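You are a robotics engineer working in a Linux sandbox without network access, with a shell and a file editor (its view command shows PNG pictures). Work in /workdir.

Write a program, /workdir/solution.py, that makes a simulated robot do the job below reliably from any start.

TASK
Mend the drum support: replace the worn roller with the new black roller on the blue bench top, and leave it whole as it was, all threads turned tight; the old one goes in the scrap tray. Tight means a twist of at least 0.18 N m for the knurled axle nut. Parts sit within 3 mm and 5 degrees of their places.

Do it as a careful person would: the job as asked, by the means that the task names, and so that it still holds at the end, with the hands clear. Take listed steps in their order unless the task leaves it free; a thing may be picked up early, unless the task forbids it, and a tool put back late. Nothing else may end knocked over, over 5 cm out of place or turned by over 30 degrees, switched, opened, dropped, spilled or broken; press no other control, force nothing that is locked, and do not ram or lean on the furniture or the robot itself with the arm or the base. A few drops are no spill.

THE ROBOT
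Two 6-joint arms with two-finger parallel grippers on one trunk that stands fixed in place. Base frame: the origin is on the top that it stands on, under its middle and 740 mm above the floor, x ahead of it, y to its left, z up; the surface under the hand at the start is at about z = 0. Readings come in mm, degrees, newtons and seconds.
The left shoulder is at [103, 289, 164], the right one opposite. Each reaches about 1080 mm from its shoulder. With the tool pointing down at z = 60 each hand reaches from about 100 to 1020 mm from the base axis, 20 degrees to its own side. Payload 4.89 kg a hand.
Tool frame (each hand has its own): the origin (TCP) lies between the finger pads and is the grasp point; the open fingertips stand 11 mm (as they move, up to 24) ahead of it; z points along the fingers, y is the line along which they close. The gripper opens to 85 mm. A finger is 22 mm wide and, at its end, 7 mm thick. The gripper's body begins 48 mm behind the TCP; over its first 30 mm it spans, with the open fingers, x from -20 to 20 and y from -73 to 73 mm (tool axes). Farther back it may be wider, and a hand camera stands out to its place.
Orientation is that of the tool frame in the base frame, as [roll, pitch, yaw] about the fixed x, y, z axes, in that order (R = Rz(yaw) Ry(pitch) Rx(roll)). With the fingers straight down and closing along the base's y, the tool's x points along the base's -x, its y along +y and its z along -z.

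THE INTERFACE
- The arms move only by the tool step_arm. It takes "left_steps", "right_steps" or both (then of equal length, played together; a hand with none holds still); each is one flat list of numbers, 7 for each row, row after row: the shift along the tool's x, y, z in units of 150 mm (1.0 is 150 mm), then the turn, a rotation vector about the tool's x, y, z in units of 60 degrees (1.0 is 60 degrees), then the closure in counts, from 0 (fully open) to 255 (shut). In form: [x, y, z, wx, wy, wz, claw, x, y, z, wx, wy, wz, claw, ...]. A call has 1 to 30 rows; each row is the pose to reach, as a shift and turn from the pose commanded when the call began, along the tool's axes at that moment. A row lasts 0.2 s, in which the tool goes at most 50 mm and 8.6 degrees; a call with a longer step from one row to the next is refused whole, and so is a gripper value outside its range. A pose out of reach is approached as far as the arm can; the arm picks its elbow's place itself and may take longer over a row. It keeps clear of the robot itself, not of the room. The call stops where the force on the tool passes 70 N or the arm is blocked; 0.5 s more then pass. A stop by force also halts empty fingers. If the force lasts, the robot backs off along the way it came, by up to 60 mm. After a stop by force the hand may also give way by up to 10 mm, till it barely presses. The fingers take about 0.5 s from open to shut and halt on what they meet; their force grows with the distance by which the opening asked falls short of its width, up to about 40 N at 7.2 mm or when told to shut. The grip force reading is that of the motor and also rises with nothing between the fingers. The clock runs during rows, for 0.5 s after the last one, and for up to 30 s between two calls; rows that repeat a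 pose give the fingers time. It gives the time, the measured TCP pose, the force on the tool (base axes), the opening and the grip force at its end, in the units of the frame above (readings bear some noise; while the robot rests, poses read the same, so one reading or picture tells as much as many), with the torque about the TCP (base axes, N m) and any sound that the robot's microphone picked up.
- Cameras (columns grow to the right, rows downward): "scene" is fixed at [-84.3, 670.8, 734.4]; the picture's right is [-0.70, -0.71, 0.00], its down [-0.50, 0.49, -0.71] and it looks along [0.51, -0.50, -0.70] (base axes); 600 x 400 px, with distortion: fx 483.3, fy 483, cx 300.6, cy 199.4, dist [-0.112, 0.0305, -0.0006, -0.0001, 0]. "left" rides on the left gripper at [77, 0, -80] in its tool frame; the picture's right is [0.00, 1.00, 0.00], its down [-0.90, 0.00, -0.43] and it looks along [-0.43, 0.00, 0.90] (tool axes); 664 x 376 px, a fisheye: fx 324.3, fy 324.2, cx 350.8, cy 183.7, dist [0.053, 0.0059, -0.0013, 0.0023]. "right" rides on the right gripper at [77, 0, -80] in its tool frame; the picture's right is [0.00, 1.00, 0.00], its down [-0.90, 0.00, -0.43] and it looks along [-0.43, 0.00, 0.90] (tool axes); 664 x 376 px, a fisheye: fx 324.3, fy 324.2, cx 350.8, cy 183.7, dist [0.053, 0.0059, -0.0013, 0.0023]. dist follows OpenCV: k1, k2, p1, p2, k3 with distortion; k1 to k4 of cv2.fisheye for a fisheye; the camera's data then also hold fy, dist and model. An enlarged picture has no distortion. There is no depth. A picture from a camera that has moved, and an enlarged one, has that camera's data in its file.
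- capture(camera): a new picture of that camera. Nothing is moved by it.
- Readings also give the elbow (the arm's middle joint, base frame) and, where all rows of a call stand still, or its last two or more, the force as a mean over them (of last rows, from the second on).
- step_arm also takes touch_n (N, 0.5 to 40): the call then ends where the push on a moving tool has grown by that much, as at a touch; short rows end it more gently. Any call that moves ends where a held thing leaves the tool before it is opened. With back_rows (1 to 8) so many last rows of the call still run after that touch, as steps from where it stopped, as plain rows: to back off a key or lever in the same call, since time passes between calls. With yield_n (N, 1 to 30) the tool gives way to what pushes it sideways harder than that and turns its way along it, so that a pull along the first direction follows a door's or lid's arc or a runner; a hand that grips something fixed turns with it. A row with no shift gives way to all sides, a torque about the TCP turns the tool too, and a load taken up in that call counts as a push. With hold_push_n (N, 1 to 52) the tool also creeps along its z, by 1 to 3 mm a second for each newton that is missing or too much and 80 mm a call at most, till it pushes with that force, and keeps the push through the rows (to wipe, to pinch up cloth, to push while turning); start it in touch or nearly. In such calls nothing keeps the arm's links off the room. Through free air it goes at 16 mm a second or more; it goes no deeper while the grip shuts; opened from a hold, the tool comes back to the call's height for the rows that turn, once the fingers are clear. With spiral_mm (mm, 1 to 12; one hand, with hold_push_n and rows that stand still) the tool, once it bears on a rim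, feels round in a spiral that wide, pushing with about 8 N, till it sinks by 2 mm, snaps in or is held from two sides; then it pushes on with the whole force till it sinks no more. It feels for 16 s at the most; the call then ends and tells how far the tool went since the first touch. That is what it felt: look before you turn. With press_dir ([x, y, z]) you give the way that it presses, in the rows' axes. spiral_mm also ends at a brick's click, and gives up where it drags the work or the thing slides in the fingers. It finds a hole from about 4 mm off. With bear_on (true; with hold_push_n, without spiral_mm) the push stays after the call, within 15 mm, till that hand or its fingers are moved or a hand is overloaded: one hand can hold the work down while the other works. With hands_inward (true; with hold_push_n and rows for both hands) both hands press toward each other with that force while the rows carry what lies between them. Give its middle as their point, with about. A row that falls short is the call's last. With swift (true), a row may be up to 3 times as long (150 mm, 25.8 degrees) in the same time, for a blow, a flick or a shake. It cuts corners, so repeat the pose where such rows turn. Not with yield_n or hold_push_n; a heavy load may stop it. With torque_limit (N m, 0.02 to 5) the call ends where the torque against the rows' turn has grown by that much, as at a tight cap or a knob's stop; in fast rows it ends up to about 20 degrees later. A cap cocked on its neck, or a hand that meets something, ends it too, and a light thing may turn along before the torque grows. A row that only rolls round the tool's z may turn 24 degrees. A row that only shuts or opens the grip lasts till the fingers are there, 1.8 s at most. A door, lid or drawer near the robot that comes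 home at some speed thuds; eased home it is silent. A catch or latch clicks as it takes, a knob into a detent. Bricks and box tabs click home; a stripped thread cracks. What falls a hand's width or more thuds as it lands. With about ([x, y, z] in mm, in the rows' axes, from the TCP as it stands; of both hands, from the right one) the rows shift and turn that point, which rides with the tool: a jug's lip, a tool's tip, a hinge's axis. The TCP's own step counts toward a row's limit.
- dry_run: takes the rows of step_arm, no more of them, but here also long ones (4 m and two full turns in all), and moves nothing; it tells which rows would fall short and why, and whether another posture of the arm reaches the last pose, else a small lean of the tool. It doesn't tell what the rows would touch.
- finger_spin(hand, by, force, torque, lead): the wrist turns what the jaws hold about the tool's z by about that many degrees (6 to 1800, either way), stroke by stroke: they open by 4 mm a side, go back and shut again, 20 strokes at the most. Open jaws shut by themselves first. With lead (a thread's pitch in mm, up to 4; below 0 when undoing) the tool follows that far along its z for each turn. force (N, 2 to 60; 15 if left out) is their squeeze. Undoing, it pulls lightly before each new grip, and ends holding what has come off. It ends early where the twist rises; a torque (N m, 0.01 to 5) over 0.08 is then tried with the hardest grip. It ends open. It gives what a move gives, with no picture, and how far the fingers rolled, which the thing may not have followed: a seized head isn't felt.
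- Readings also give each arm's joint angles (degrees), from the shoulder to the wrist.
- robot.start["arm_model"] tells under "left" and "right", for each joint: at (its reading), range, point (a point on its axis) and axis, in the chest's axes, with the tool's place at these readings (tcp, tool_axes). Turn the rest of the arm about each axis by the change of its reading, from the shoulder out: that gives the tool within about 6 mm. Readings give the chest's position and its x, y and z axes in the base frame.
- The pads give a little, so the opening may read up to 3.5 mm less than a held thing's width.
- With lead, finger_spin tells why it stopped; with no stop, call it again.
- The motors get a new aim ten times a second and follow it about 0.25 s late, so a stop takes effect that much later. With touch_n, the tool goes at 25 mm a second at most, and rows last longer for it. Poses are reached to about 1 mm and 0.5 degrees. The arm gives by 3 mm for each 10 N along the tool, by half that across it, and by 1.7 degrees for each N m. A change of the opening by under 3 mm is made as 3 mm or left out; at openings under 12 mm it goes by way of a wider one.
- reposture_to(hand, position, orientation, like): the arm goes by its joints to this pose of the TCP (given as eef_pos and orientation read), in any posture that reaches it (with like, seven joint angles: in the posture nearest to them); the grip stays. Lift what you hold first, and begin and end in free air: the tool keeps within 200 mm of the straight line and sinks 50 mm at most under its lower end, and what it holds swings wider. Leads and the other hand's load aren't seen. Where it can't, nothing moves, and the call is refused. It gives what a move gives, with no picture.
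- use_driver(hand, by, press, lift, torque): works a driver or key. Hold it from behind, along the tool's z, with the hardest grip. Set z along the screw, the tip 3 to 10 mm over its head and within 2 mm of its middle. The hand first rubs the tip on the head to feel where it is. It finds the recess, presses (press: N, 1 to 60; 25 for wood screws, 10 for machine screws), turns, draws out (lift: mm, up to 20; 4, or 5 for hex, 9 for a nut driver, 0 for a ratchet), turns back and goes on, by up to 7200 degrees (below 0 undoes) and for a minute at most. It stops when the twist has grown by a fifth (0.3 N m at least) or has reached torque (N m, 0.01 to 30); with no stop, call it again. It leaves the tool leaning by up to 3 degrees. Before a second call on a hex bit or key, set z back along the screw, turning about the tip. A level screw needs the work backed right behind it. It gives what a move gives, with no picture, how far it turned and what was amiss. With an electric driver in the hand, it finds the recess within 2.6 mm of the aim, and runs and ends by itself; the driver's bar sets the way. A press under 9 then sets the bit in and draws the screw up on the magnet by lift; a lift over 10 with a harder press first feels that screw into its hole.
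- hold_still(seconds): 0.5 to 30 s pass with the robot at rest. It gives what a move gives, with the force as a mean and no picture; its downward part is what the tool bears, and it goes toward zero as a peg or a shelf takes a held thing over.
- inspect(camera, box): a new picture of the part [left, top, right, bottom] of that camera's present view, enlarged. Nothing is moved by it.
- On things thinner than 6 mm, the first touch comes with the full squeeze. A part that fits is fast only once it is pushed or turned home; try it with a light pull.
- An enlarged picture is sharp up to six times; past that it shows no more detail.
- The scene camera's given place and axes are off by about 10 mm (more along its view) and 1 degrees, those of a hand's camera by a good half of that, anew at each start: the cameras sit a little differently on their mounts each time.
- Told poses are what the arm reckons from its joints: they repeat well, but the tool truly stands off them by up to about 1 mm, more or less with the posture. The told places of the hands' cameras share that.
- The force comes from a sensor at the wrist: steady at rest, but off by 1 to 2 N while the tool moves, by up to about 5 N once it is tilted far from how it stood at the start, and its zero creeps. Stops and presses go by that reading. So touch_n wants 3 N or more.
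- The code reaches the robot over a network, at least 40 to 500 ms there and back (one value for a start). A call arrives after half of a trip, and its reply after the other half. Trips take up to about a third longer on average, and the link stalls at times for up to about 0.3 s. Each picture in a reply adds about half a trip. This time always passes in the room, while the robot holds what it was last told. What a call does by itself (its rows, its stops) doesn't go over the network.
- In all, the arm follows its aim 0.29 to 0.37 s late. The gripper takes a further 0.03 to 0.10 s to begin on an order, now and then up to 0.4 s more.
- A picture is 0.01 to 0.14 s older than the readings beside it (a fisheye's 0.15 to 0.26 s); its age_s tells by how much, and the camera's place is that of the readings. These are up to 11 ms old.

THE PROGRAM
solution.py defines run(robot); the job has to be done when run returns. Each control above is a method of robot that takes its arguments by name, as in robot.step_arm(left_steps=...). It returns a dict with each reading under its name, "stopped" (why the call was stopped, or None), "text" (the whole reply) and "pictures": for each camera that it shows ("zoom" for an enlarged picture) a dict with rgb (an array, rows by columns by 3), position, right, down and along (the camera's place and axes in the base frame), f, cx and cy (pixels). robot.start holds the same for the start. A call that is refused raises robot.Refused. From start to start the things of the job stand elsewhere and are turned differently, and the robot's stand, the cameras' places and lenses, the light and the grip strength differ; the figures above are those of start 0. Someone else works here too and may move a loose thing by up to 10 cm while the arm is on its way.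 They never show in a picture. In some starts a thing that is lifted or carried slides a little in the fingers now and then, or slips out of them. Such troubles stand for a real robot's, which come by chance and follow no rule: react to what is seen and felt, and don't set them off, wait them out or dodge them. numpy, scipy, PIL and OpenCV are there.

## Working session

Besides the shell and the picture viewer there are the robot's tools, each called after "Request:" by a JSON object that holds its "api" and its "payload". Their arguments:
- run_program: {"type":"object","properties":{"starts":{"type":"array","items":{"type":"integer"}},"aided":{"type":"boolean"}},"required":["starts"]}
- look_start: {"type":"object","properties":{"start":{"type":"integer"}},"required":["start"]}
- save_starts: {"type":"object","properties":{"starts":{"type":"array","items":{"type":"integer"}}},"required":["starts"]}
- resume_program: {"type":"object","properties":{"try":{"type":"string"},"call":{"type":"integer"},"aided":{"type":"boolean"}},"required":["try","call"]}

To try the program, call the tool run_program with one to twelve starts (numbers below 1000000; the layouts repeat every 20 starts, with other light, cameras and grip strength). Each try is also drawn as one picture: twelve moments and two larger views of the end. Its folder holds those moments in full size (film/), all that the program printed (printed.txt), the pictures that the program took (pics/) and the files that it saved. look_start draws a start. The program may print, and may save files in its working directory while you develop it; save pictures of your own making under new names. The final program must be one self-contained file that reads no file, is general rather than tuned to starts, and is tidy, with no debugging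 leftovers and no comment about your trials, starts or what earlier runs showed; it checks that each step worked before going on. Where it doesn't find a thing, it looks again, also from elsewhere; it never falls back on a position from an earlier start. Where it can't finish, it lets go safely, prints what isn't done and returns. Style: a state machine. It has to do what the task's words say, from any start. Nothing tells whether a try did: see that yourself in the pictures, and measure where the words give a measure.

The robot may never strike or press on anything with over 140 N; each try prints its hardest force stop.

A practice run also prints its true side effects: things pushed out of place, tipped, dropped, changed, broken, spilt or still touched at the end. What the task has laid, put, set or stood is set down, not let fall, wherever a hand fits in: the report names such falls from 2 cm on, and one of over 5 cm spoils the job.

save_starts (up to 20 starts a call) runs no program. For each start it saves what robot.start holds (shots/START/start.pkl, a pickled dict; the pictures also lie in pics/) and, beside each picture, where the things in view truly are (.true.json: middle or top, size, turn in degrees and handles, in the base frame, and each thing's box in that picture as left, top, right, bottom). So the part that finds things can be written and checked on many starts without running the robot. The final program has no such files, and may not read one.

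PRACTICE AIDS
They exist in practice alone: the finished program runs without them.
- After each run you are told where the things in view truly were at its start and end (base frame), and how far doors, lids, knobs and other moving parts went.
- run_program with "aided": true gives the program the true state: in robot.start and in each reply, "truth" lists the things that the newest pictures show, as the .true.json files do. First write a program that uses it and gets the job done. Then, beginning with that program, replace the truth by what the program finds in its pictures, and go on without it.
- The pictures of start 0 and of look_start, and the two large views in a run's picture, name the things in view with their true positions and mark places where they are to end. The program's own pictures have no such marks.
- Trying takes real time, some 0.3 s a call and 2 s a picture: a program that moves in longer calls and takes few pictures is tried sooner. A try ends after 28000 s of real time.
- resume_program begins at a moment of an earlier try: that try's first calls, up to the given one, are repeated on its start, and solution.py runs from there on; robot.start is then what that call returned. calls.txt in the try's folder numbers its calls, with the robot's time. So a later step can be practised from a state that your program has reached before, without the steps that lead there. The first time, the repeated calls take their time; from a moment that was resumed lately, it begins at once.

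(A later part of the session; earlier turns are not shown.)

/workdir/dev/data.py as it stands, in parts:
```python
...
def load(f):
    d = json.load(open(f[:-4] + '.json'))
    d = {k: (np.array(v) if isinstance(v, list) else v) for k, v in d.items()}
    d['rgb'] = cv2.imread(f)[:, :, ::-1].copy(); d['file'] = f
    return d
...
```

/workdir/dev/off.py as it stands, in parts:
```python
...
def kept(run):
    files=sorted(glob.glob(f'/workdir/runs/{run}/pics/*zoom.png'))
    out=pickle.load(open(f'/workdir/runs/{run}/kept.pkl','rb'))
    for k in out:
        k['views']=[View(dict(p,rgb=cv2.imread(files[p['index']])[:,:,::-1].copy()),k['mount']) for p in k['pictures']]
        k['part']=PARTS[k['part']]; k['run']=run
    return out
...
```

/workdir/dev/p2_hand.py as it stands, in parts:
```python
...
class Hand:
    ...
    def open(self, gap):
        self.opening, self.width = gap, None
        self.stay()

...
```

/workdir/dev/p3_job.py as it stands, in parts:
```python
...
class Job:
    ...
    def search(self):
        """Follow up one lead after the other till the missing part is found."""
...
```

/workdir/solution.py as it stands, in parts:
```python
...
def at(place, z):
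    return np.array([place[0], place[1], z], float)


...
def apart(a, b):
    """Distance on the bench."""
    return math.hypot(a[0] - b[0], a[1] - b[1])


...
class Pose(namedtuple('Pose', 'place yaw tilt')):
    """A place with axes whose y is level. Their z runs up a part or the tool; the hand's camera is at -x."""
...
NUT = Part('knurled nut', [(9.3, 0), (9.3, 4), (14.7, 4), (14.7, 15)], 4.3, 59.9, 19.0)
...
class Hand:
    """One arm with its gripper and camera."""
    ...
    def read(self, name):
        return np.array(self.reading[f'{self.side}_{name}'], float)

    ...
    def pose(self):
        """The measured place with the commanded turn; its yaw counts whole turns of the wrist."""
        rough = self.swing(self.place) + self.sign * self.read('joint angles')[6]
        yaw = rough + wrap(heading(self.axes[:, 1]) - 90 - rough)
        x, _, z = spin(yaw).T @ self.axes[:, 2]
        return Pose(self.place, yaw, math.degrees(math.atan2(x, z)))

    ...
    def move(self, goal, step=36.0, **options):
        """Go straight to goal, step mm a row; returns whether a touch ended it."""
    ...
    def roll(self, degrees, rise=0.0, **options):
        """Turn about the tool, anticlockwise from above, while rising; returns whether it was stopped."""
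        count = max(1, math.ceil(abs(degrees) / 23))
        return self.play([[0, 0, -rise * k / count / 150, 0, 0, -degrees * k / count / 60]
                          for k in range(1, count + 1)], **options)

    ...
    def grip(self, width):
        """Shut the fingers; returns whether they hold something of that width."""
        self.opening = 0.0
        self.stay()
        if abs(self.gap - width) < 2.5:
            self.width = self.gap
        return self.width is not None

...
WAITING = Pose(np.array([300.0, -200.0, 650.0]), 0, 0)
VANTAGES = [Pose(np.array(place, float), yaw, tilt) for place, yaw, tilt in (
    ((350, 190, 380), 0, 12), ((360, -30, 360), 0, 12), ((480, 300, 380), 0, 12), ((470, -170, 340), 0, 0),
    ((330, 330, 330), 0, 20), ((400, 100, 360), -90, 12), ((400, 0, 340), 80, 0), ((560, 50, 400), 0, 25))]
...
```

Request:
{"api": "run_program", "payload": {"starts": [112,113,114,115,116,117,118,119,120,121,122,123]}}

```text
start 112: the program ran to its end; ended at 503 s after 287 calls; force stops 0; side effects: none; picture: runs/026_start112/film.png
truly, at the start (base frame, mm): black roller middle [266.0, 319.0, 13.0], turned -52.0 degrees; keeper ring middle [202.0, 150.0, 48.0], turned -90.0 degrees; black roller middle [202.0, -10.0, 29.0], turned -90.0 degrees; keeper ring middle [202.0, -10.0, 48.0], turned -90.0 degrees; knurled axle nut middle [202.0, 150.0, 60.0], turned -90.0 degrees; fluff cap middle [202.0, 150.0, 79.0], turned -90.0 degrees; knurled axle nut middle [202.0, -10.0, 60.0], turned -90.0 degrees; fluff cap middle [202.0, -10.0, 79.0], turned -90.0 degrees; worn roller middle [202.0, 150.0, 29.0], turned -90.0 degrees; drum scrap top [103.0, -205.0, 4.0], turned -80.0 degrees; leaflet middle [437.0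, 16.0, 133.0], turned -104.0 degrees; drum support bracket middle [204.0, 70.0, 40.0], turned -90.0 degrees; scrap tray middle [103.0, -205.0, 14.0], turned -80.0 degrees
truly, at the end (base frame, mm): black roller middle [202.0, 151.0, 29.0], turned -55.0 degrees; keeper ring middle [201.0, 151.0, 48.0], turned -90.0 degrees; black roller middle [202.0, -9.0, 29.0], turned -90.0 degrees; keeper ring middle [202.0, -9.0, 48.0], turned -90.0 degrees; knurled axle nut middle [201.0, 151.0, 60.0], turned -97.0 degrees; fluff cap middle [201.0, 151.0, 79.0], turned -90.0 degrees; knurled axle nut middle [202.0, -9.0, 60.0], turned -90.0 degrees; fluff cap middle [202.0, -9.0, 79.0], turned -90.0 degrees; worn roller middle [99.0, -204.0, 17.0], turned -90.0 degrees; drum scrap top [103.0, -205.0, 4.0], turned -80.0 degrees; drum support bracket middle [204.0, 71.0, 40.0], turned -90.0 degrees; leaflet middle [437.0, 16.0, 133.0], turned -104.0 degrees; scrap tray middle [103.0, -205.0, 14.0], turned -80.0 degrees
The drum support is mended.

start 113: the program ran to its end; ended at 486 s after 263 calls; force stops 0; side effects: none; picture: runs/026_start113/film.png
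truly, at the start (base frame, mm): black roller middle [512.0, 208.0, 13.0], turned 39.0 degrees; keeper ring middle [352.0, 100.0, 48.0], turned -90.0 degrees; black roller middle [352.0, -60.0, 29.0], turned -90.0 degrees; keeper ring middle [352.0, -60.0, 48.0], turned -90.0 degrees; knurled axle nut middle [352.0, 100.0, 60.0], turned -90.0 degrees; fluff cap middle [352.0, 100.0, 79.0], turned -90.0 degrees; knurled axle nut middle [352.0, -60.0, 60.0], turned -90.0 degrees; fluff cap middle [352.0, -60.0, 79.0], turned -90.0 degrees; worn roller middle [352.0, 100.0, 29.0], turned -90.0 degrees; drum scrap top [272.0, -282.0, 4.0], turned -95.0 degrees; leaflet middle [579.0, -67.0, 133.0], turned -86.0 degrees
truly, at the end (base frame, mm): black roller middle [352.0, 100.0, 29.0], turned 114.0 degrees; keeper ring middle [351.0, 100.0, 48.0], turned -89.0 degrees; black roller middle [352.0, -60.0, 29.0], turned -90.0 degrees; knurled axle nut middle [351.0, 100.0, 60.0], turned -96.0 degrees; fluff cap middle [351.0, 100.0, 79.0], turned -90.0 degrees; knurled axle nut middle [352.0, -60.0, 60.0], turned -90.0 degrees; fluff cap middle [352.0, -60.0, 79.0], turned -90.0 degrees; worn roller middle [272.0, -277.0, 17.0], turned -90.0 degrees; drum scrap top [272.0, -281.0, 4.0], turned -95.0 degrees; drum support bracket middle [354.0, 20.0, 40.0], turned -90.0 degrees; leaflet middle [579.0, -67.0, 133.0], turned -86.0 degrees
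The drum support is mended.

start 114: the program ran to its end; ended at 490 s after 273 calls; force stops 0; side effects: none; picture: runs/026_start114/film.png
truly, at the start (base frame, mm): black roller middle [393.0, 227.0, 13.0], turned -32.0 degrees; keeper ring middle [252.0, 100.0, 48.0], turned -90.0 degrees; black roller middle [252.0, -60.0, 29.0], turned -90.0 degrees; keeper ring middle [252.0, -60.0, 48.0], turned -90.0 degrees; knurled axle nut middle [252.0, 100.0, 60.0], turned -90.0 degrees; fluff cap middle [252.0, 100.0, 79.0], turned -90.0 degrees; knurled axle nut middle [252.0, -60.0, 60.0], turned -90.0 degrees; fluff cap middle [252.0, -60.0, 79.0], turned -90.0 degrees; worn roller middle [252.0, 100.0, 29.0], turned -90.0 degrees; drum scrap top [183.0, -255.0, 4.0], turned -71.0 degrees; leaflet middle [490.0, -90.0, 133.0], turned -79.0 degrees
truly, at the end (base frame, mm): black roller middle [251.0, 101.0, 29.0], turned -32.0 degrees; keeper ring middle [251.0, 100.0, 48.0], turned -90.0 degrees; black roller middle [252.0, -59.0, 29.0], turned -90.0 degrees; keeper ring middle [252.0, -59.0, 48.0], turned -90.0 degrees; knurled axle nut middle [251.0, 101.0, 60.0], turned -118.0 degrees; fluff cap middle [251.0, 101.0, 79.0], turned -90.0 degrees; knurled axle nut middle [252.0, -59.0, 60.0], turned -90.0 degrees; fluff cap middle [252.0, -59.0, 79.0], turned -90.0 degrees; worn roller middle [186.0, -253.0, 17.0], turned -45.0 degrees; drum scrap top [183.0, -255.0, 4.0], turned -71.0 degrees; drum support bracket middle [253.0, 21.0, 40.0], turned -90.0 degrees; leaflet middle [490.0, -90.0, 133.0], turned -79.0 degrees; scrap tray middle [183.0, -255.0, 14.0], turned -71.0 degrees
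The drum support is mended.

start 115: the program ran to its end; ended at 423 s after 254 calls; force stops 0; side effects: none; picture: runs/026_start115/film.png
truly, at the start (base frame, mm): black roller middle [328.0, 270.0, 13.0], turned 74.0 degrees; keeper ring middle [302.0, 150.0, 48.0], turned -90.0 degrees; black roller middle [302.0, -10.0, 29.0], turned -90.0 degrees; keeper ring middle [302.0, -10.0, 48.0], turned -90.0 degrees; knurled axle nut middle [302.0, 150.0, 60.0], turned -90.0 degrees; fluff cap middle [302.0, 150.0, 79.0], turned -90.0 degrees; knurled axle nut middle [302.0, -10.0, 60.0], turned -90.0 degrees; fluff cap middle [302.0, -10.0, 79.0], turned -90.0 degrees; worn roller middle [302.0, 150.0, 29.0], turned -90.0 degrees; drum scrap top [343.0, -185.0, 4.0], turned -66.0 degrees; scrap tray middle [343.0, -185.0, 14.0], turned -66.0 degrees; leaflet middle [584.0, 193.0, 133.0], turned -87.0 degrees; drum support bracket middle [304.0, 70.0, 40.0], turned -90.0 degrees
truly, at the end (base frame, mm): black roller middle [301.0, 150.0, 29.0], turned 103.0 degrees; keeper ring middle [301.0, 150.0, 48.0], turned -90.0 degrees; black roller middle [302.0, -10.0, 29.0], turned -90.0 degrees; keeper ring middle [302.0, -10.0, 48.0], turned -90.0 degrees; knurled axle nut middle [301.0, 150.0, 60.0], turned -94.0 degrees; fluff cap middle [301.0, 150.0, 79.0], turned -90.0 degrees; knurled axle nut middle [302.0, -10.0, 60.0], turned -90.0 degrees; fluff cap middle [302.0, -10.0, 79.0], turned -90.0 degrees; worn roller middle [341.0, -184.0, 17.0], turned -89.0 degrees; drum scrap top [343.0, -185.0, 4.0], turned -66.0 degrees; drum support bracket middle [304.0, 70.0, 40.0], turned -90.0 degrees; leaflet middle [584.0, 193.0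, 133.0], turned -87.0 degrees; scrap tray middle [343.0, -185.0, 14.0], turned -66.0 degrees
knurled nut: it did not go down on the axle.
The drum support is mended.

start 116: the program ran to its end; ended at 418 s after 246 calls; force stops 0; side effects: none; picture: runs/026_start116/film.png
truly, at the start (base frame, mm): black roller middle [328.0, 322.0, 13.0], turned 2.0 degrees; keeper ring middle [352.0, 150.0, 48.0], turned -90.0 degrees; black roller middle [352.0, -10.0, 29.0], turned -90.0 degrees; keeper ring middle [352.0, -10.0, 48.0], turned -90.0 degrees; knurled axle nut middle [352.0, 150.0, 60.0], turned -90.0 degrees; fluff cap middle [352.0, 150.0, 79.0], turned -90.0 degrees; knurled axle nut middle [352.0, -10.0, 60.0], turned -90.0 degrees; fluff cap middle [352.0, -10.0, 79.0], turned -90.0 degrees; worn roller middle [352.0, 150.0, 29.0], turned -90.0 degrees; drum scrap top [379.0, -173.0, 4.0], turned -68.0 degrees; leaflet middle [616.0, 38.0, 133.0], turned -89.0 degrees; scrap tray middle [379.0, -173.0, 14.0], turned -68.0 degrees; drum support bracket middle [354.0, 70.0, 40.0], turned -90.0 degrees
truly, at the end (base frame, mm): black roller middle [351.0, 150.0, 29.0], turned 2.0 degrees; keeper ring middle [350.0, 150.0, 48.0], turned -90.0 degrees; black roller middle [352.0, -10.0, 29.0], turned -90.0 degrees; keeper ring middle [352.0, -10.0, 48.0], turned -90.0 degrees; knurled axle nut middle [351.0, 150.0, 60.0], turned -103.0 degrees; fluff cap middle [351.0, 150.0, 79.0], turned -89.0 degrees; knurled axle nut middle [352.0, -10.0, 60.0], turned -90.0 degrees; fluff cap middle [352.0, -10.0, 79.0], turned -90.0 degrees; worn roller middle [377.0, -172.0, 17.0], turned -90.0 degrees; drum scrap top [379.0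, -173.0, 4.0], turned -68.0 degrees; drum support bracket middle [353.0, 70.0, 40.0], turned -90.0 degrees; leaflet middle [616.0, 38.0, 133.0], turned -89.0 degrees; scrap tray middle [379.0, -173.0, 14.0], turned -68.0 degrees
The drum support is mended.

start 117: the program ran to its end; ended at 497 s after 301 calls; force stops 0; side effects: none; picture: runs/026_start117/film.png
truly, at the start (base frame, mm): black roller middle [208.0, 195.0, 13.0], turned 101.0 degrees; keeper ring middle [352.0, 50.0, 48.0], turned -90.0 degrees; black roller middle [352.0, -110.0, 29.0], turned -90.0 degrees; keeper ring middle [352.0, -110.0, 48.0], turned -90.0 degrees; knurled axle nut middle [352.0, 50.0, 60.0], turned -90.0 degrees; fluff cap middle [352.0, 50.0, 79.0], turned -90.0 degrees; knurled axle nut middle [352.0, -110.0, 60.0], turned -90.0 degrees; fluff cap middle [352.0, -110.0, 79.0], turned -90.0 degrees; worn roller middle [352.0, 50.0, 29.0], turned -90.0 degrees; drum scrap top [262.0, -327.0, 4.0], turned -90.0 degrees; leaflet middle [570.0, -51.0, 133.0], turned -83.0 degrees
truly, at the end (base frame, mm): black roller middle [352.0, 50.0, 29.0], turned 102.0 degrees; keeper ring middle [351.0, 51.0, 48.0], turned -89.0 degrees; black roller middle [352.0, -109.0, 29.0], turned -90.0 degrees; keeper ring middle [352.0, -109.0, 48.0], turned -90.0 degrees; knurled axle nut middle [351.0, 51.0, 60.0], turned -95.0 degrees; fluff cap middle [351.0, 51.0, 79.0], turned -96.0 degrees; knurled axle nut middle [352.0, -109.0, 60.0], turned -90.0 degrees; fluff cap middle [352.0, -109.0, 79.0], turned -90.0 degrees; worn roller middle [260.0, -322.0, 17.0], turned -90.0 degrees; drum scrap top [262.0, -327.0, 4.0], turned -90.0 degrees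; drum support bracket middle [354.0, -29.0, 40.0], turned -90.0 degrees; leaflet middle [570.0, -51.0, 133.0], turned -83.0 degrees
new roller: it did not go down on the axle.
fluff cap: the fingers did not find it.
The drum support is mended.

start 118: the program ran to its end; ended at 418 s after 238 calls; force stops 0; side effects: none; picture: runs/026_start118/film.png
truly, at the start (base frame, mm): black roller middle [246.0, 104.0, 13.0], turned 105.0 degrees; keeper ring middle [352.0, 100.0, 48.0], turned -90.0 degrees; black roller middle [352.0, -60.0, 29.0], turned -90.0 degrees; keeper ring middle [352.0, -60.0, 48.0], turned -90.0 degrees; knurled axle nut middle [352.0, 100.0, 60.0], turned -90.0 degrees; fluff cap middle [352.0, 100.0, 79.0], turned -90.0 degrees; knurled axle nut middle [352.0, -60.0, 60.0], turned -90.0 degrees; fluff cap middle [352.0, -60.0, 79.0], turned -90.0 degrees; worn roller middle [352.0, 100.0, 29.0], turned -90.0 degrees; drum scrap top [248.0, -243.0, 4.0], turned -95.0 degrees; leaflet middle [541.0, 57.0, 133.0], turned -87.0 degrees; scrap tray middle [248.0, -243.0, 14.0], turned -95.0 degrees; drum support bracket middle [354.0, 20.0, 40.0], turned -90.0 degrees
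truly, at the end (base frame, mm): black roller middle [351.0, 100.0, 29.0], turned 104.0 degrees; keeper ring middle [351.0, 101.0, 48.0], turned -90.0 degrees; black roller middle [352.0, -59.0, 29.0], turned -90.0 degrees; keeper ring middle [352.0, -60.0, 48.0], turned -90.0 degrees; knurled axle nut middle [351.0, 100.0, 60.0], turned -98.0 degrees; fluff cap middle [351.0, 100.0, 79.0], turned -90.0 degrees; knurled axle nut middle [352.0, -60.0, 60.0], turned -90.0 degrees; fluff cap middle [352.0, -60.0, 79.0], turned -90.0 degrees; worn roller middle [247.0, -240.0, 17.0], turned -89.0 degrees; drum scrap top [248.0, -243.0, 4.0], turned -95.0 degrees; leaflet middle [541.0, 57.0, 133.0], turned -87.0 degrees; drum support bracket middle [354.0, 20.0, 40.0], turned -90.0 degrees; scrap tray middle [248.0, -243.0, 14.0], turned -95.0 degrees
The drum support is mended.

start 119: the program ran to its end; ended at 534 s after 299 calls; force stops 0; side effects: none; picture: runs/026_start119/film.png
truly, at the start (base frame, mm): black roller middle [92.0, 241.0, 13.0], turned 144.0 degrees; keeper ring middle [252.0, 150.0, 48.0], turned -90.0 degrees; black roller middle [252.0, -10.0, 29.0], turned -90.0 degrees; keeper ring middle [252.0, -10.0, 48.0], turned -90.0 degrees; knurled axle nut middle [252.0, 150.0, 60.0], turned -90.0 degrees; fluff cap middle [252.0, 150.0, 79.0], turned -90.0 degrees; knurled axle nut middle [252.0, -10.0, 60.0], turned -90.0 degrees; fluff cap middle [252.0, -10.0, 79.0], turned -90.0 degrees; worn roller middle [252.0, 150.0, 29.0], turned -90.0 degrees; drum scrap top [157.0, -197.0, 4.0], turned -95.0 degrees; leaflet middle [494.0, -64.0, 133.0], turned -84.0 degrees; drum support bracket middle [254.0,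 70.0, 40.0], turned -90.0 degrees
truly, at the end (base frame, mm): black roller middle [251.0, 150.0, 29.0], turned -169.0 degrees; keeper ring middle [251.0, 150.0, 48.0], turned -77.0 degrees; black roller middle [252.0, -10.0, 29.0], turned -90.0 degrees; keeper ring middle [252.0, -10.0, 48.0], turned -90.0 degrees; knurled axle nut middle [251.0, 150.0, 60.0], turned -93.0 degrees; fluff cap middle [251.0, 150.0, 79.0], turned -90.0 degrees; knurled axle nut middle [252.0, -10.0, 60.0], turned -90.0 degrees; fluff cap middle [252.0, -10.0, 79.0], turned -90.0 degrees; worn roller middle [158.0, -196.0, 17.0], turned -90.0 degrees; drum scrap top [157.0, -197.0, 4.0], turned -95.0 degrees; drum support bracket middle [253.0, 70.0, 40.0], turned -90.0 degrees; leaflet middle [494.0, -64.0, 133.0], turned -84.0 degrees; scrap tray middle [157.0, -197.0, 14.0], turned -95.0 degrees
keeper ring: it slipped out of the fingers.
The drum support is mended.

start 120: the program ran to its end; ended at 509 s after 286 calls; force stops 0; side effects: none; picture: runs/026_start120/film.png
truly, at the start (base frame, mm): black roller middle [327.0, 314.0, 13.0], turned -157.0 degrees; keeper ring middle [252.0, 150.0, 48.0], turned -90.0 degrees; black roller middle [252.0, -10.0, 29.0], turned -90.0 degrees; keeper ring middle [252.0, -10.0, 48.0], turned -90.0 degrees; knurled axle nut middle [252.0, 150.0, 60.0], turned -90.0 degrees; fluff cap middle [252.0, 150.0, 79.0], turned -90.0 degrees; knurled axle nut middle [252.0, -10.0, 60.0], turned -90.0 degrees; fluff cap middle [252.0, -10.0, 79.0], turned -90.0 degrees; worn roller middle [252.0, 150.0, 29.0], turned -90.0 degrees; drum scrap top [158.0, -222.0, 4.0], turned -60.0 degrees; leaflet middle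 [510.0, 183.0, 133.0], turned -89.0 degrees; drum support bracket middle [254.0, 70.0, 40.0], turned -90.0 degrees
truly, at the end (base frame, mm): black roller middle [251.0, 150.0, 29.0], turned -157.0 degrees; keeper ring middle [251.0, 150.0, 48.0], turned -87.0 degrees; black roller middle [252.0, -10.0, 29.0], turned -90.0 degrees; keeper ring middle [252.0, -10.0, 48.0], turned -90.0 degrees; knurled axle nut middle [251.0, 150.0, 60.0], turned -156.0 degrees; fluff cap middle [251.0, 150.0, 79.0], turned -90.0 degrees; knurled axle nut middle [252.0, -10.0, 60.0], turned -90.0 degrees; fluff cap middle [252.0, -10.0, 79.0], turned -90.0 degrees; worn roller middle [160.0, -220.0, 17.0], turned 135.0 degrees; drum scrap top [158.0, -222.0, 4.0], turned -60.0 degrees; drum support bracket middle [253.0, 70.0, 40.0], turned -90.0 degrees; leaflet middle [510.0, 183.0, 133.0], turned -89.0 degrees
keeper ring: the fingers did not find it.
The drum support is mended.

start 121: the program ran to its end; ended at 485 s after 289 calls; force stops 0; side effects: none; picture: runs/026_start121/film.png
truly, at the start (base frame, mm): black roller middle [228.0, 384.0, 13.0], turned -165.0 degrees; keeper ring middle [252.0, 150.0, 48.0], turned -90.0 degrees; black roller middle [252.0, -10.0, 29.0], turned -90.0 degrees; keeper ring middle [252.0, -10.0, 48.0], turned -90.0 degrees; knurled axle nut middle [252.0, 150.0, 60.0], turned -90.0 degrees; fluff cap middle [252.0, 150.0, 79.0], turned -90.0 degrees; knurled axle nut middle [252.0, -10.0, 60.0], turned -90.0 degrees; fluff cap middle [252.0, -10.0, 79.0], turned -90.0 degrees; worn roller middle [252.0, 150.0, 29.0], turned -90.0 degrees; drum scrap top [349.0, -212.0, 4.0], turned -62.0 degrees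; leaflet middle [456.0, 131.0, 133.0], turned -75.0 degrees; scrap tray middle [349.0, -212.0, 14.0], turned -62.0 degrees; drum support bracket middle [254.0, 70.0, 40.0], turned -90.0 degrees
truly, at the end (base frame, mm): black roller middle [251.0, 151.0, 29.0], turned -167.0 degrees; keeper ring middle [251.0, 150.0, 48.0], turned -90.0 degrees; black roller middle [252.0, -9.0, 29.0], turned -90.0 degrees; keeper ring middle [252.0, -9.0, 48.0], turned -90.0 degrees; knurled axle nut middle [251.0, 151.0, 60.0], turned -100.0 degrees; fluff cap middle [251.0, 151.0, 79.0], turned -90.0 degrees; knurled axle nut middle [252.0, -9.0, 60.0], turned -90.0 degrees; fluff cap middle [252.0, -9.0, 79.0], turned -90.0 degrees; worn roller middle [345.0, -210.0, 17.0], turned -90.0 degrees; drum scrap top [349.0, -212.0, 4.0], turned -62.0 degrees; drum support bracket middle [253.0, 71.0, 40.0], turned -90.0 degrees; leaflet middle [456.0, 131.0, 133.0], turned -75.0 degrees; scrap tray middle [349.0, -212.0, 14.0], turned -62.0 degrees
The drum support is mended.

start 122: the program ran to its end; ended at 476 s after 245 calls; force stops 0; side effects: none; picture: runs/026_start122/film.png
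truly, at the start (base frame, mm): black roller middle [370.0, 249.0, 13.0], turned 89.0 degrees; keeper ring middle [352.0, 50.0, 48.0], turned -90.0 degrees; black roller middle [352.0, -110.0, 29.0], turned -90.0 degrees; keeper ring middle [352.0, -110.0, 48.0], turned -90.0 degrees; knurled axle nut middle [352.0, 50.0, 60.0], turned -90.0 degrees; fluff cap middle [352.0, 50.0, 79.0], turned -90.0 degrees; knurled axle nut middle [352.0, -110.0, 60.0], turned -90.0 degrees; fluff cap middle [352.0, -110.0, 79.0], turned -90.0 degrees; worn roller middle [352.0, 50.0, 29.0], turned -90.0 degrees; drum scrap top [226.0, -297.0, 4.0], turned -94.0 degrees; leaflet middle [596.0, -108.0, 133.0], turned -89.0 degrees; drum support bracket middle [354.0, -30.0, 40.0], turned -90.0 degrees
truly, at the end (base frame, mm): black roller middle [351.0, 50.0, 29.0], turned 89.0 degrees; keeper ring middle [351.0, 50.0, 48.0], turned -90.0 degrees; black roller middle [352.0, -110.0, 29.0], turned -90.0 degrees; keeper ring middle [352.0, -110.0, 48.0], turned -90.0 degrees; knurled axle nut middle [351.0, 50.0, 60.0], turned -94.0 degrees; fluff cap middle [351.0, 50.0, 79.0], turned -90.0 degrees; knurled axle nut middle [352.0, -110.0, 60.0], turned -90.0 degrees; fluff cap middle [352.0, -110.0, 79.0], turned -90.0 degrees; worn roller middle [227.0, -294.0, 17.0], turned -90.0 degrees; drum scrap top [226.0, -297.0, 4.0], turned -94.0 degrees; drum support bracket middle [353.0, -30.0, 40.0], turned -90.0 degrees; leaflet middle [596.0, -108.0, 133.0], turned -89.0 degrees; scrap tray middle [226.0, -297.0, 14.0], turned -94.0 degrees
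The drum support is mended.

start 123: the program ran to its end; ended at 489 s after 270 calls; force stops 0; side effects: none; picture: runs/026_start123/film.png
truly, at the start (base frame, mm): black roller middle [172.0, 27.0, 13.0], turned 10.0 degrees; keeper ring middle [302.0, 50.0, 48.0], turned -90.0 degrees; black roller middle [302.0, -110.0, 29.0], turned -90.0 degrees; keeper ring middle [302.0, -110.0, 48.0], turned -90.0 degrees; knurled axle nut middle [302.0, 50.0, 60.0], turned -90.0 degrees; fluff cap middle [302.0, 50.0, 79.0], turned -90.0 degrees; knurled axle nut middle [302.0, -110.0, 60.0], turned -90.0 degrees; fluff cap middle [302.0, -110.0, 79.0], turned -90.0 degrees; worn roller middle [302.0, 50.0, 29.0], turned -90.0 degrees; drum scrap top [433.0, -287.0, 4.0], turned -64.0 degrees; leaflet middle [473.0, 71.0, 133.0], turned -92.0 degrees; scrap tray middle [433.0, -287.0, 14.0], turned -64.0 degrees; drum support bracket middle [304.0, -30.0, 40.0], turned -90.0 degrees
truly, at the end (base frame, mm): black roller middle [302.0, 51.0, 29.0], turned 10.0 degrees; keeper ring middle [301.0, 51.0, 48.0], turned -90.0 degrees; black roller middle [302.0, -109.0, 29.0], turned -90.0 degrees; keeper ring middle [302.0, -109.0, 48.0], turned -90.0 degrees; knurled axle nut middle [301.0, 51.0, 60.0], turned -94.0 degrees; fluff cap middle [301.0, 51.0, 79.0], turned -90.0 degrees; knurled axle nut middle [302.0, -109.0, 60.0], turned -90.0 degrees; fluff cap middle [302.0, -109.0, 79.0], turned -90.0 degrees; worn roller middle [432.0, -285.0, 17.0], turned -90.0 degrees; drum scrap top [433.0, -287.0, 4.0], turned -64.0 degrees; leaflet middle [473.0, 71.0, 133.0], turned -92.0 degrees; drum support bracket middle [304.0, -29.0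, 40.0], turned -90.0 degrees; scrap tray middle [433.0, -287.0, 14.0], turned -64.0 degrees
The drum support is mended.
```

```bash
cd /workdir; head -c 1500 runs/026_start119/calls.txt; echo; grep -oh "\(keeper ring\|black roller\|worn roller\|knurled axle nut\|fluff cap\) \[[^]]*\] y-\?[0-9]* t[0-9]*" runs/02[0-5]_start*/log.txt runs/01[5-9]*/log.txt | sed -E 's/ \[.*\] y-?[0-9]+ t/ /' | awk '{t=$NF; $NF=""; b=(t<10)?"0":(t>170)?"180":(t>80&&t<100)?"90":"other"; c[$0 b]++} END{for(k in c) print k, c[k]}' | sort
```

```text
1 1.4 s step_arm
2 2.9 s step_arm
3 5.9 s step_arm
4 6.1 s dry_run
5 9.2 s step_arm
6 9.5 s inspect
7 9.8 s dry_run
8 12.2 s step_arm
9 12.5 s inspect
10 13.4 s dry_run
11 15.8 s step_arm
12 16.0 s inspect
13 16.4 s dry_run
14 20.1 s step_arm
15 20.3 s inspect
16 20.6 s dry_run
17 26.1 s step_arm
18 26.3 s inspect
19 26.6 s dry_run
20 29.5 s step_arm
21 29.7 s inspect
22 31.1 s dry_run
23 32.4 s step_arm
24 32.6 s inspect
25 35.2 s step_arm
26 36.6 s step_arm
27 37.9 s step_arm
28 40.1 s step_arm
29 42.6 s step_arm
30 43.0 s dry_run
31 43.2 s dry_run
32 44.9 s step_arm
33 49.5 s step_arm
34 54.1 s step_arm
35 55.4 s step_arm
36 57.4 s step_arm
37 57.6 s dry_run
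38 59.3 s step_arm
39 59.5 s inspect
40 62.4 s step_arm
41 65.6 s step_arm
42 67.0 s step_arm
43 68.2 s step_arm
44 72.1 s step_arm
45 73.3 s step_arm
46 77.2 s step_arm
47 79.2 s step_arm
48 83.0 s step_arm
49 84.2 s step_arm
50 88.1 s step_arm
51 90.1 s step_arm
52 94.1 s step_arm
53 95.8 s step_arm
54 99.7 s step_arm
55 101.6 s step_arm
56 105.7 s step_arm
57 107.3 s step_arm
58 111.2 s step_arm
59 113.1 s step_arm
60 117.0 s step_arm
61 118.2 s step_arm
62 122.1 s step_arm
63 123.4 s step_arm
64 127.3 s step_arm
65 128.6 s step_arm
66 132.6 s step_arm
67 134.5 s step_arm
68 138.3 s step_arm
69 140.4 s step_arm
70 142.6 s step_arm
71 145.3 s step_arm
72 145.6 s dry_run
73 145.9 s dry_run
74 150.3 s step_arm
75 155.0 s step_arm
76 159.6 s step_arm
77 161.0 s step_arm
78 163.1 s step_arm
79 163.3 s dry_run
80 165.2 s 
black roller 0 357
black roller 180 10
black roller 90 2
black roller other 11
fluff cap 0 330
fluff cap 180 12
fluff cap 90 37
fluff cap other 4
keeper ring 0 388
keeper ring 180 17
keeper ring 90 1
keeper ring other 2
knurled axle nut 0 362
knurled axle nut 180 15
knurled axle nut 90 5
knurled axle nut other 2
worn roller 0 202
worn roller 180 1
worn roller other 53
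```

View /workdir/runs/026_start119/film.png

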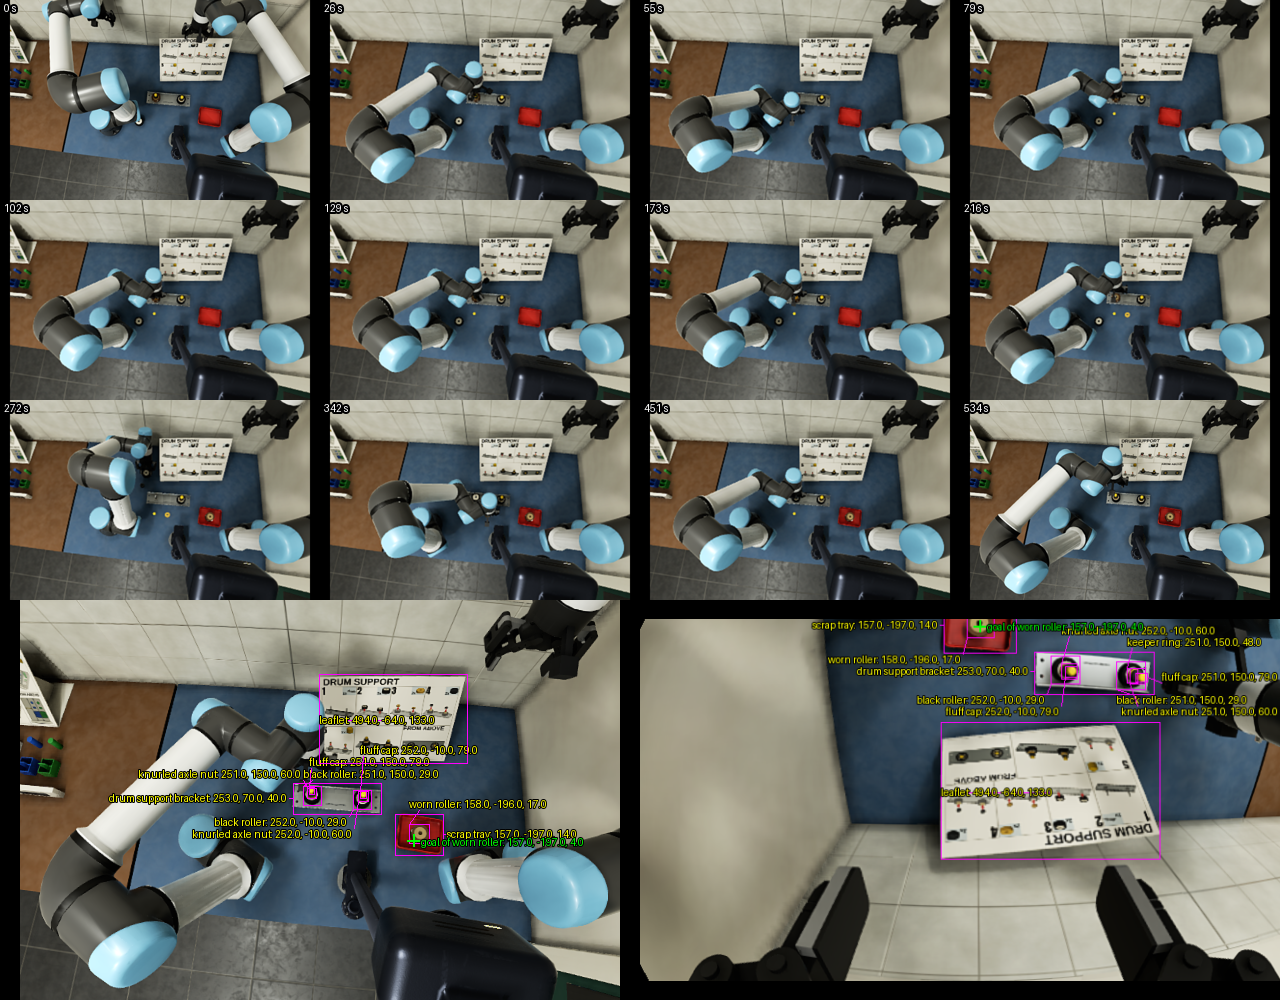

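```bash
cd /workdir; python - <<'E'
import re,glob,pickle,os,numpy as np
from PIL import Image
out=[]
for name in ('keeper ring','black roller'):
    for want in (0,180):
        n=0
        for r in sorted(glob.glob('runs/02[0-5]_start*')):
            if not os.path.exists(r+'/kept.pkl'): continue
            for k in pickle.load(open(r+'/kept.pkl','rb')):
                if k['part']!={'keeper ring':'keeper ring','black roller':'new roller'}[name]: continue
                ts=[t for t in k['truth'].get('things',[]) if t['name']==name and np.hypot(*(np.array(t['centre'][:2])-k['place'][:2]))<20]
                if not ts or abs((ts[0].get('tilt') or 0)-want)>5 or n>=3: continue
                p=k['pictures'][0]
                fs=sorted(f for f in glob.glob(r+'/pics/*.png') if 'zoom' in f)
                if p['index']>=len(fs): continue
                im=Image.open(fs[p['index']]).convert('RGB')
                A=np.array([p['right'],p['down'],p['along']]); q=A@(np.array(ts[0]['centre'])-p['position'])
                u,v=p['cx']+p['f']*q[0]/q[2],p['cy']+p['f']*q[1]/q[2]; h=p['f']*(26 if name=='keeper ring' else 40)/q[2]
                out.append((name,want,r,im.crop((int(u-h),int(v-h),int(u+h),int(v+h))).resize((240,240),Image.LANCZOS))); n+=1
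from PIL import ImageDraw
W=Image.new('RGB',(240*6,480))
for name,want,r,im in out:
    row=0 if name=='keeper ring' else 1
    col=[o for o in out if o[0]==name and o[1]==want].index((name,want,r,im))+3*(want==180)
    ImageDraw.Draw(im).text((4,4),f'{name} {want} {r[5:]}',fill='white'); W.paste(im,(240*col,240*row))
W.save('/tmp/faces.png'); print(len(out))
E
```

```text
9
```

View /tmp/faces.png

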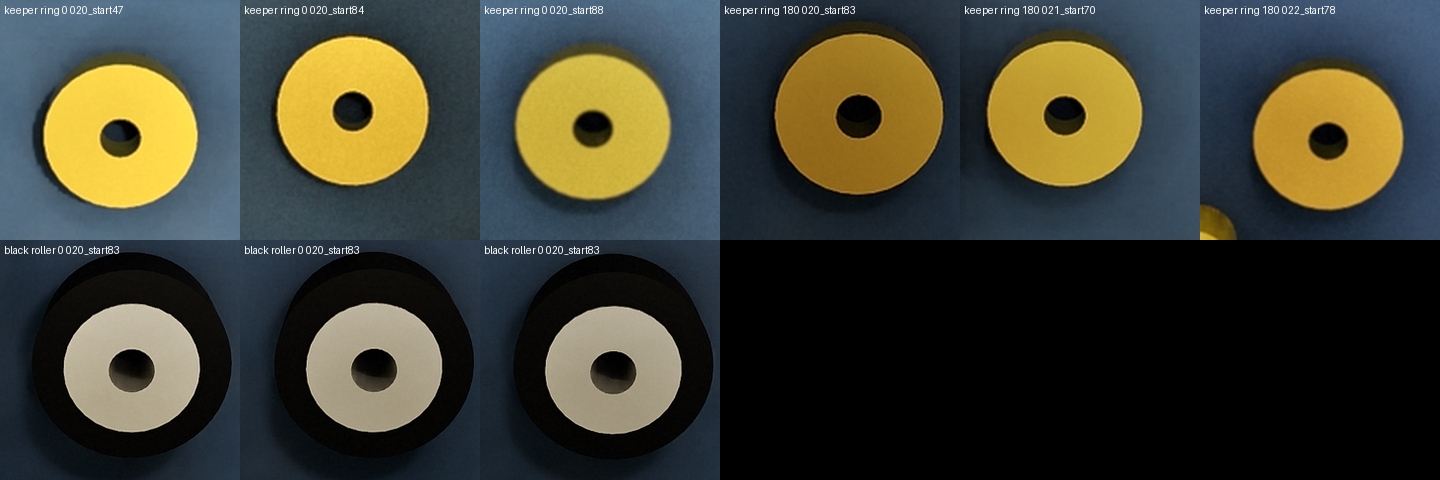

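```bash
cd /workdir; grep -l "black roller \[[^]]*\] y-\?[0-9]* t1[78][0-9]" runs/*/log.txt; python - <<'E'
import re,glob
from PIL import Image
ims=[]
for f in sorted(glob.glob('/workdir/runs/*/log.txt')):
    k=-1;hit=None
    for l in open(f):
        if '# picture' in l:
            k+=1
            m=re.search(r'black roller \[[^]]*, 13.0\] y-?\d+ t1[78]\d',l)
            if m and hit is None: hit=k
    if hit is not None:
        fs=sorted(g for g in glob.glob(f[:-7]+'pics/*.png') if 'zoom' in g)
        print(f,hit,len(fs))
        ims.append([Image.open(g).convert('RGB').resize((300,220)) for g in fs[hit:hit+5]])
W=Image.new('RGB',(1500,220*min(3,len(ims))))
for i,row in enumerate(ims[:3]):
    for j,im in enumerate(row): W.paste(im,(300*j,220*i))
W.save('/tmp/faces2.png')
E
```

```text
runs/016_start52/log.txt
runs/019_start63/log.txt
runs/019_start66/log.txt
/workdir/runs/016_start52/log.txt 34 37
/workdir/runs/019_start63/log.txt 40 67
```

View /tmp/faces2.png

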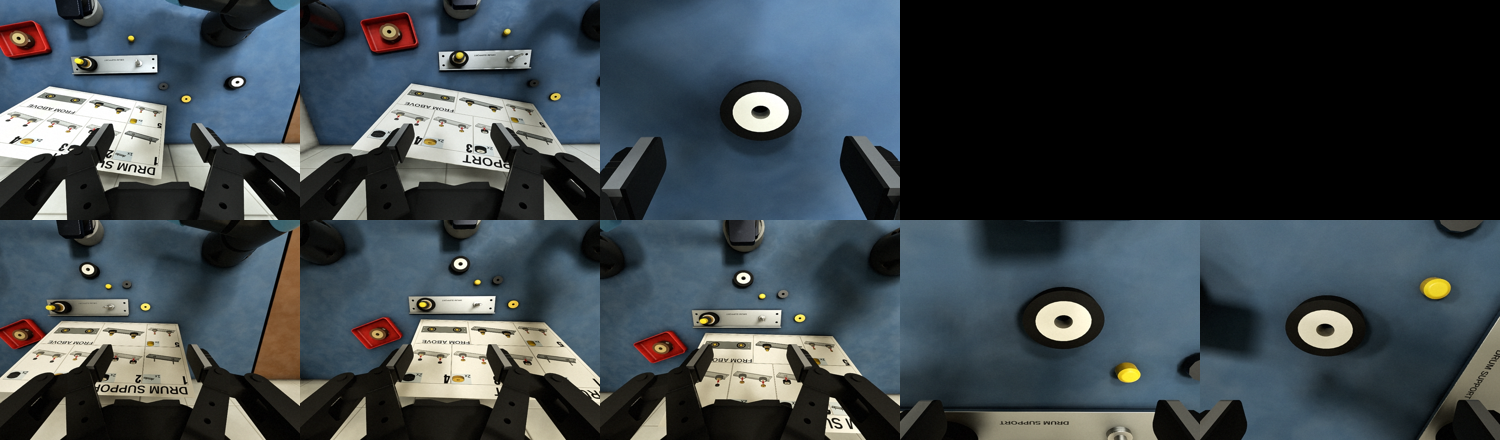

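```bash
cd /workdir/dev; cp ../solution.py old/final_b.py; tail -2 ../runs/026_start112/calls.txt ../runs/026_start120/calls.txt 2>/dev/null || for r in 112 120; do tail -n2 ../runs/026_start$r/calls.txt; done; cat old/final_b.py > ../solution.py; cat >> ../solution.py <<'E'


def run(robot):
    r = robot.start
    class Start(dict): pass
    pic = robot.capture(camera='left')['pictures']['left']
    model = r.get('arm_model') or {'left': {'point': [[103, 289, 0]]}}
    robot.start = {**r, 'pictures': {'left': pic}, 'arm_model': model}
    hand = Hand(robot, 'left')
    nuts = [t['centre'] for t in robot.capture(camera='left')['truth'] if t['name'] == 'knurled axle nut']
    for nut in sorted(nuts, key=lambda c: -c[1]):
        hand.opening = NUT.opening
        hand.move(Pose(at(nut, 140), 0, 0))
        hand.move(Pose(at(nut, 90), 0, 0), touch_n=5)
        hand.move(Pose(at(nut, 79), 0, 0), touch_n=5)
        print(nut, 'gripped', hand.grip(29.4), 'zero', hand.read('wrist_torque')[2])
        out = []
        for _ in range(14):
            hand.roll(2)
            out.append(round(float(hand.read('wrist_torque')[2]), 2))
        print(out)
        hand.open(NUT.opening)
        hand.move(Pose(at(nut, 140), hand.pose.yaw, 0))
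E
```

```text
286 501.3 s inspect
287 503.3 s step_arm
285 507.4 s inspect
286 509.4 s step_arm
```

Request:
{"api": "resume_program", "payload": {"try": "026_start112", "call": 287, "aided": true}}

```text
start 112: the program ran to its end; ended at 556 s after 42 calls; force stops 0; side effects: none; picture: runs/027_start112/film.png
truly, at the start (base frame, mm): black roller middle [266.0, 319.0, 13.0], turned -52.0 degrees; keeper ring middle [202.0, 150.0, 48.0], turned -90.0 degrees; black roller middle [202.0, -10.0, 29.0], turned -90.0 degrees; keeper ring middle [202.0, -10.0, 48.0], turned -90.0 degrees; knurled axle nut middle [202.0, 150.0, 60.0], turned -90.0 degrees; fluff cap middle [202.0, 150.0, 79.0], turned -90.0 degrees; knurled axle nut middle [202.0, -10.0, 60.0], turned -90.0 degrees; fluff cap middle [202.0, -10.0, 79.0], turned -90.0 degrees; worn roller middle [202.0, 150.0, 29.0], turned -90.0 degrees; drum scrap top [103.0, -205.0, 4.0], turned -80.0 degrees; leaflet middle [437.0, 16.0, 133.0], turned -104.0 degrees; drum support bracket middle [204.0, 70.0, 40.0], turned -90.0 degrees; scrap tray middle [103.0, -205.0, 14.0], turned -80.0 degrees
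truly, at the end (base frame, mm): black roller middle [201.0, 151.0, 29.0], turned -55.0 degrees; keeper ring middle [201.0, 151.0, 48.0], turned -90.0 degrees; black roller middle [202.0, -9.0, 29.0], turned -90.0 degrees; keeper ring middle [202.0, -9.0, 48.0], turned -90.0 degrees; knurled axle nut middle [201.0, 151.0, 60.0], turned -77.0 degrees; fluff cap middle [201.0, 151.0, 79.0], turned -90.0 degrees; knurled axle nut middle [202.0, -9.0, 60.0], turned -62.0 degrees; fluff cap middle [202.0, -9.0, 79.0], turned -90.0 degrees; worn roller middle [99.0, -204.0, 17.0], turned -90.0 degrees; drum scrap top [103.0, -205.0, 4.0], turned -80.0 degrees; drum support bracket middle [203.0, 71.0, 40.0], turned -90.0 degrees; leaflet middle [437.0, 16.0, 133.0], turned -104.0 degrees; scrap tray middle [103.0, -205.0, 14.0], turned -80.0 degrees
[201.0, 151.0, 60.0] gripped True zero 0.14
[-0.18, -0.12, -0.2, -0.34, -0.28, -0.26, -0.14, -0.16, -0.15, -0.15, -0.13, -0.11, -0.1, 0.0]
[202.0, -9.0, 60.0] gripped True zero 0.01
[-0.07, -0.06, -0.02, -0.02, -0.05, -0.02, -0.04, 0.0, -0.01, -0.01, -0.03, -0.02, -0.02, -0.02]
```

Request:
{"api": "resume_program", "payload": {"try": "026_start120", "call": 286, "aided": true}}

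```text
start 120: the program ran to its end; ended at 562 s after 42 calls; force stops 0; side effects: none; picture: runs/028_start120/film.png
truly, at the start (base frame, mm): black roller middle [327.0, 314.0, 13.0], turned -157.0 degrees; keeper ring middle [252.0, 150.0, 48.0], turned -90.0 degrees; black roller middle [252.0, -10.0, 29.0], turned -90.0 degrees; keeper ring middle [252.0, -10.0, 48.0], turned -90.0 degrees; knurled axle nut middle [252.0, 150.0, 60.0], turned -90.0 degrees; fluff cap middle [252.0, 150.0, 79.0], turned -90.0 degrees; knurled axle nut middle [252.0, -10.0, 60.0], turned -90.0 degrees; fluff cap middle [252.0, -10.0, 79.0], turned -90.0 degrees; worn roller middle [252.0, 150.0, 29.0], turned -90.0 degrees; drum scrap top [158.0, -222.0, 4.0], turned -60.0 degrees; leaflet middle [510.0, 183.0, 133.0], turned -89.0 degrees; drum support bracket middle [254.0, 70.0, 40.0], turned -90.0 degrees
truly, at the end (base frame, mm): black roller middle [251.0, 150.0, 29.0], turned -157.0 degrees; keeper ring middle [250.0, 150.0, 48.0], turned -87.0 degrees; black roller middle [251.0, -10.0, 29.0], turned -90.0 degrees; keeper ring middle [252.0, -10.0, 48.0], turned -89.0 degrees; knurled axle nut middle [250.0, 150.0, 60.0], turned -137.0 degrees; fluff cap middle [250.0, 150.0, 79.0], turned -90.0 degrees; knurled axle nut middle [252.0, -10.0, 60.0], turned -62.0 degrees; fluff cap middle [252.0, -10.0, 79.0], turned -90.0 degrees; worn roller middle [160.0, -220.0, 17.0], turned 135.0 degrees; drum scrap top [158.0, -222.0, 4.0], turned -60.0 degrees; drum support bracket middle [253.0, 70.0, 40.0], turned -90.0 degrees; scrap tray middle [158.0, -222.0, 14.0], turned -60.0 degrees; leaflet middle [510.0, 183.0, 133.0], turned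 -89.0 degrees
[251.0, 150.0, 60.0] gripped True zero 0.22
[-0.15, -0.1, -0.07, -0.25, -0.35, -0.31, -0.25, -0.18, -0.24, -0.21, -0.14, -0.15, -0.1, -0.13]
[252.0, -10.0, 60.0] gripped True zero -0.02
[-0.08, -0.1, -0.08, -0.07, -0.05, -0.04, -0.04, -0.04, -0.03, -0.02, -0.02, -0.03, -0.03, -0.05]
```

```bash
cd /workdir/dev; cat old/final_b.py > ../solution.py; cat >> ../solution.py <<'E'


def run(robot):
    hand, other = Hand(robot, 'left'), Hand(robot, 'right')
    for h in (other, hand):
        h.move(Pose(at(h.place, 400), 0, 0))
    other.move(WAITING)
    hand.move(VANTAGES[0])
    def truth():
        return [t for t in robot.capture(camera='left')['truth'] if t['name'] == 'knurled axle nut']
    nuts = [t['centre'] for t in truth()]
    for nut in sorted(nuts, key=lambda c: c[1]):
        def yaw():
            return [t['yaw'] for t in truth() if apart(t['centre'], nut) < 20]
        hand.opening = NUT.opening
        hand.move(Pose(at(nut, 140), 0, 0))
        hand.move(Pose(at(nut, 90), 0, 0), touch_n=5)
        hand.move(Pose(at(nut, 79), 0, 0), touch_n=5)
        z = hand.read('wrist_torque')[2]
        print(nut, 'open', z, 'gripped', hand.grip(29.4), hand.read('wrist_torque')[2], yaw())
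        out = []
        for k in range(24):
            hand.roll(-2)
            t = float(hand.read('wrist_torque')[2])
            out.append('%d:%.2f%s' % (2 * k + 2, t, yaw()))
            if t > 0.36: break
        print(*out)
        hand.open(NUT.opening)
        hand.move(Pose(at(nut, 140), hand.pose.yaw, 0))
        print('after', yaw())
E
```

```text
(no output)
```

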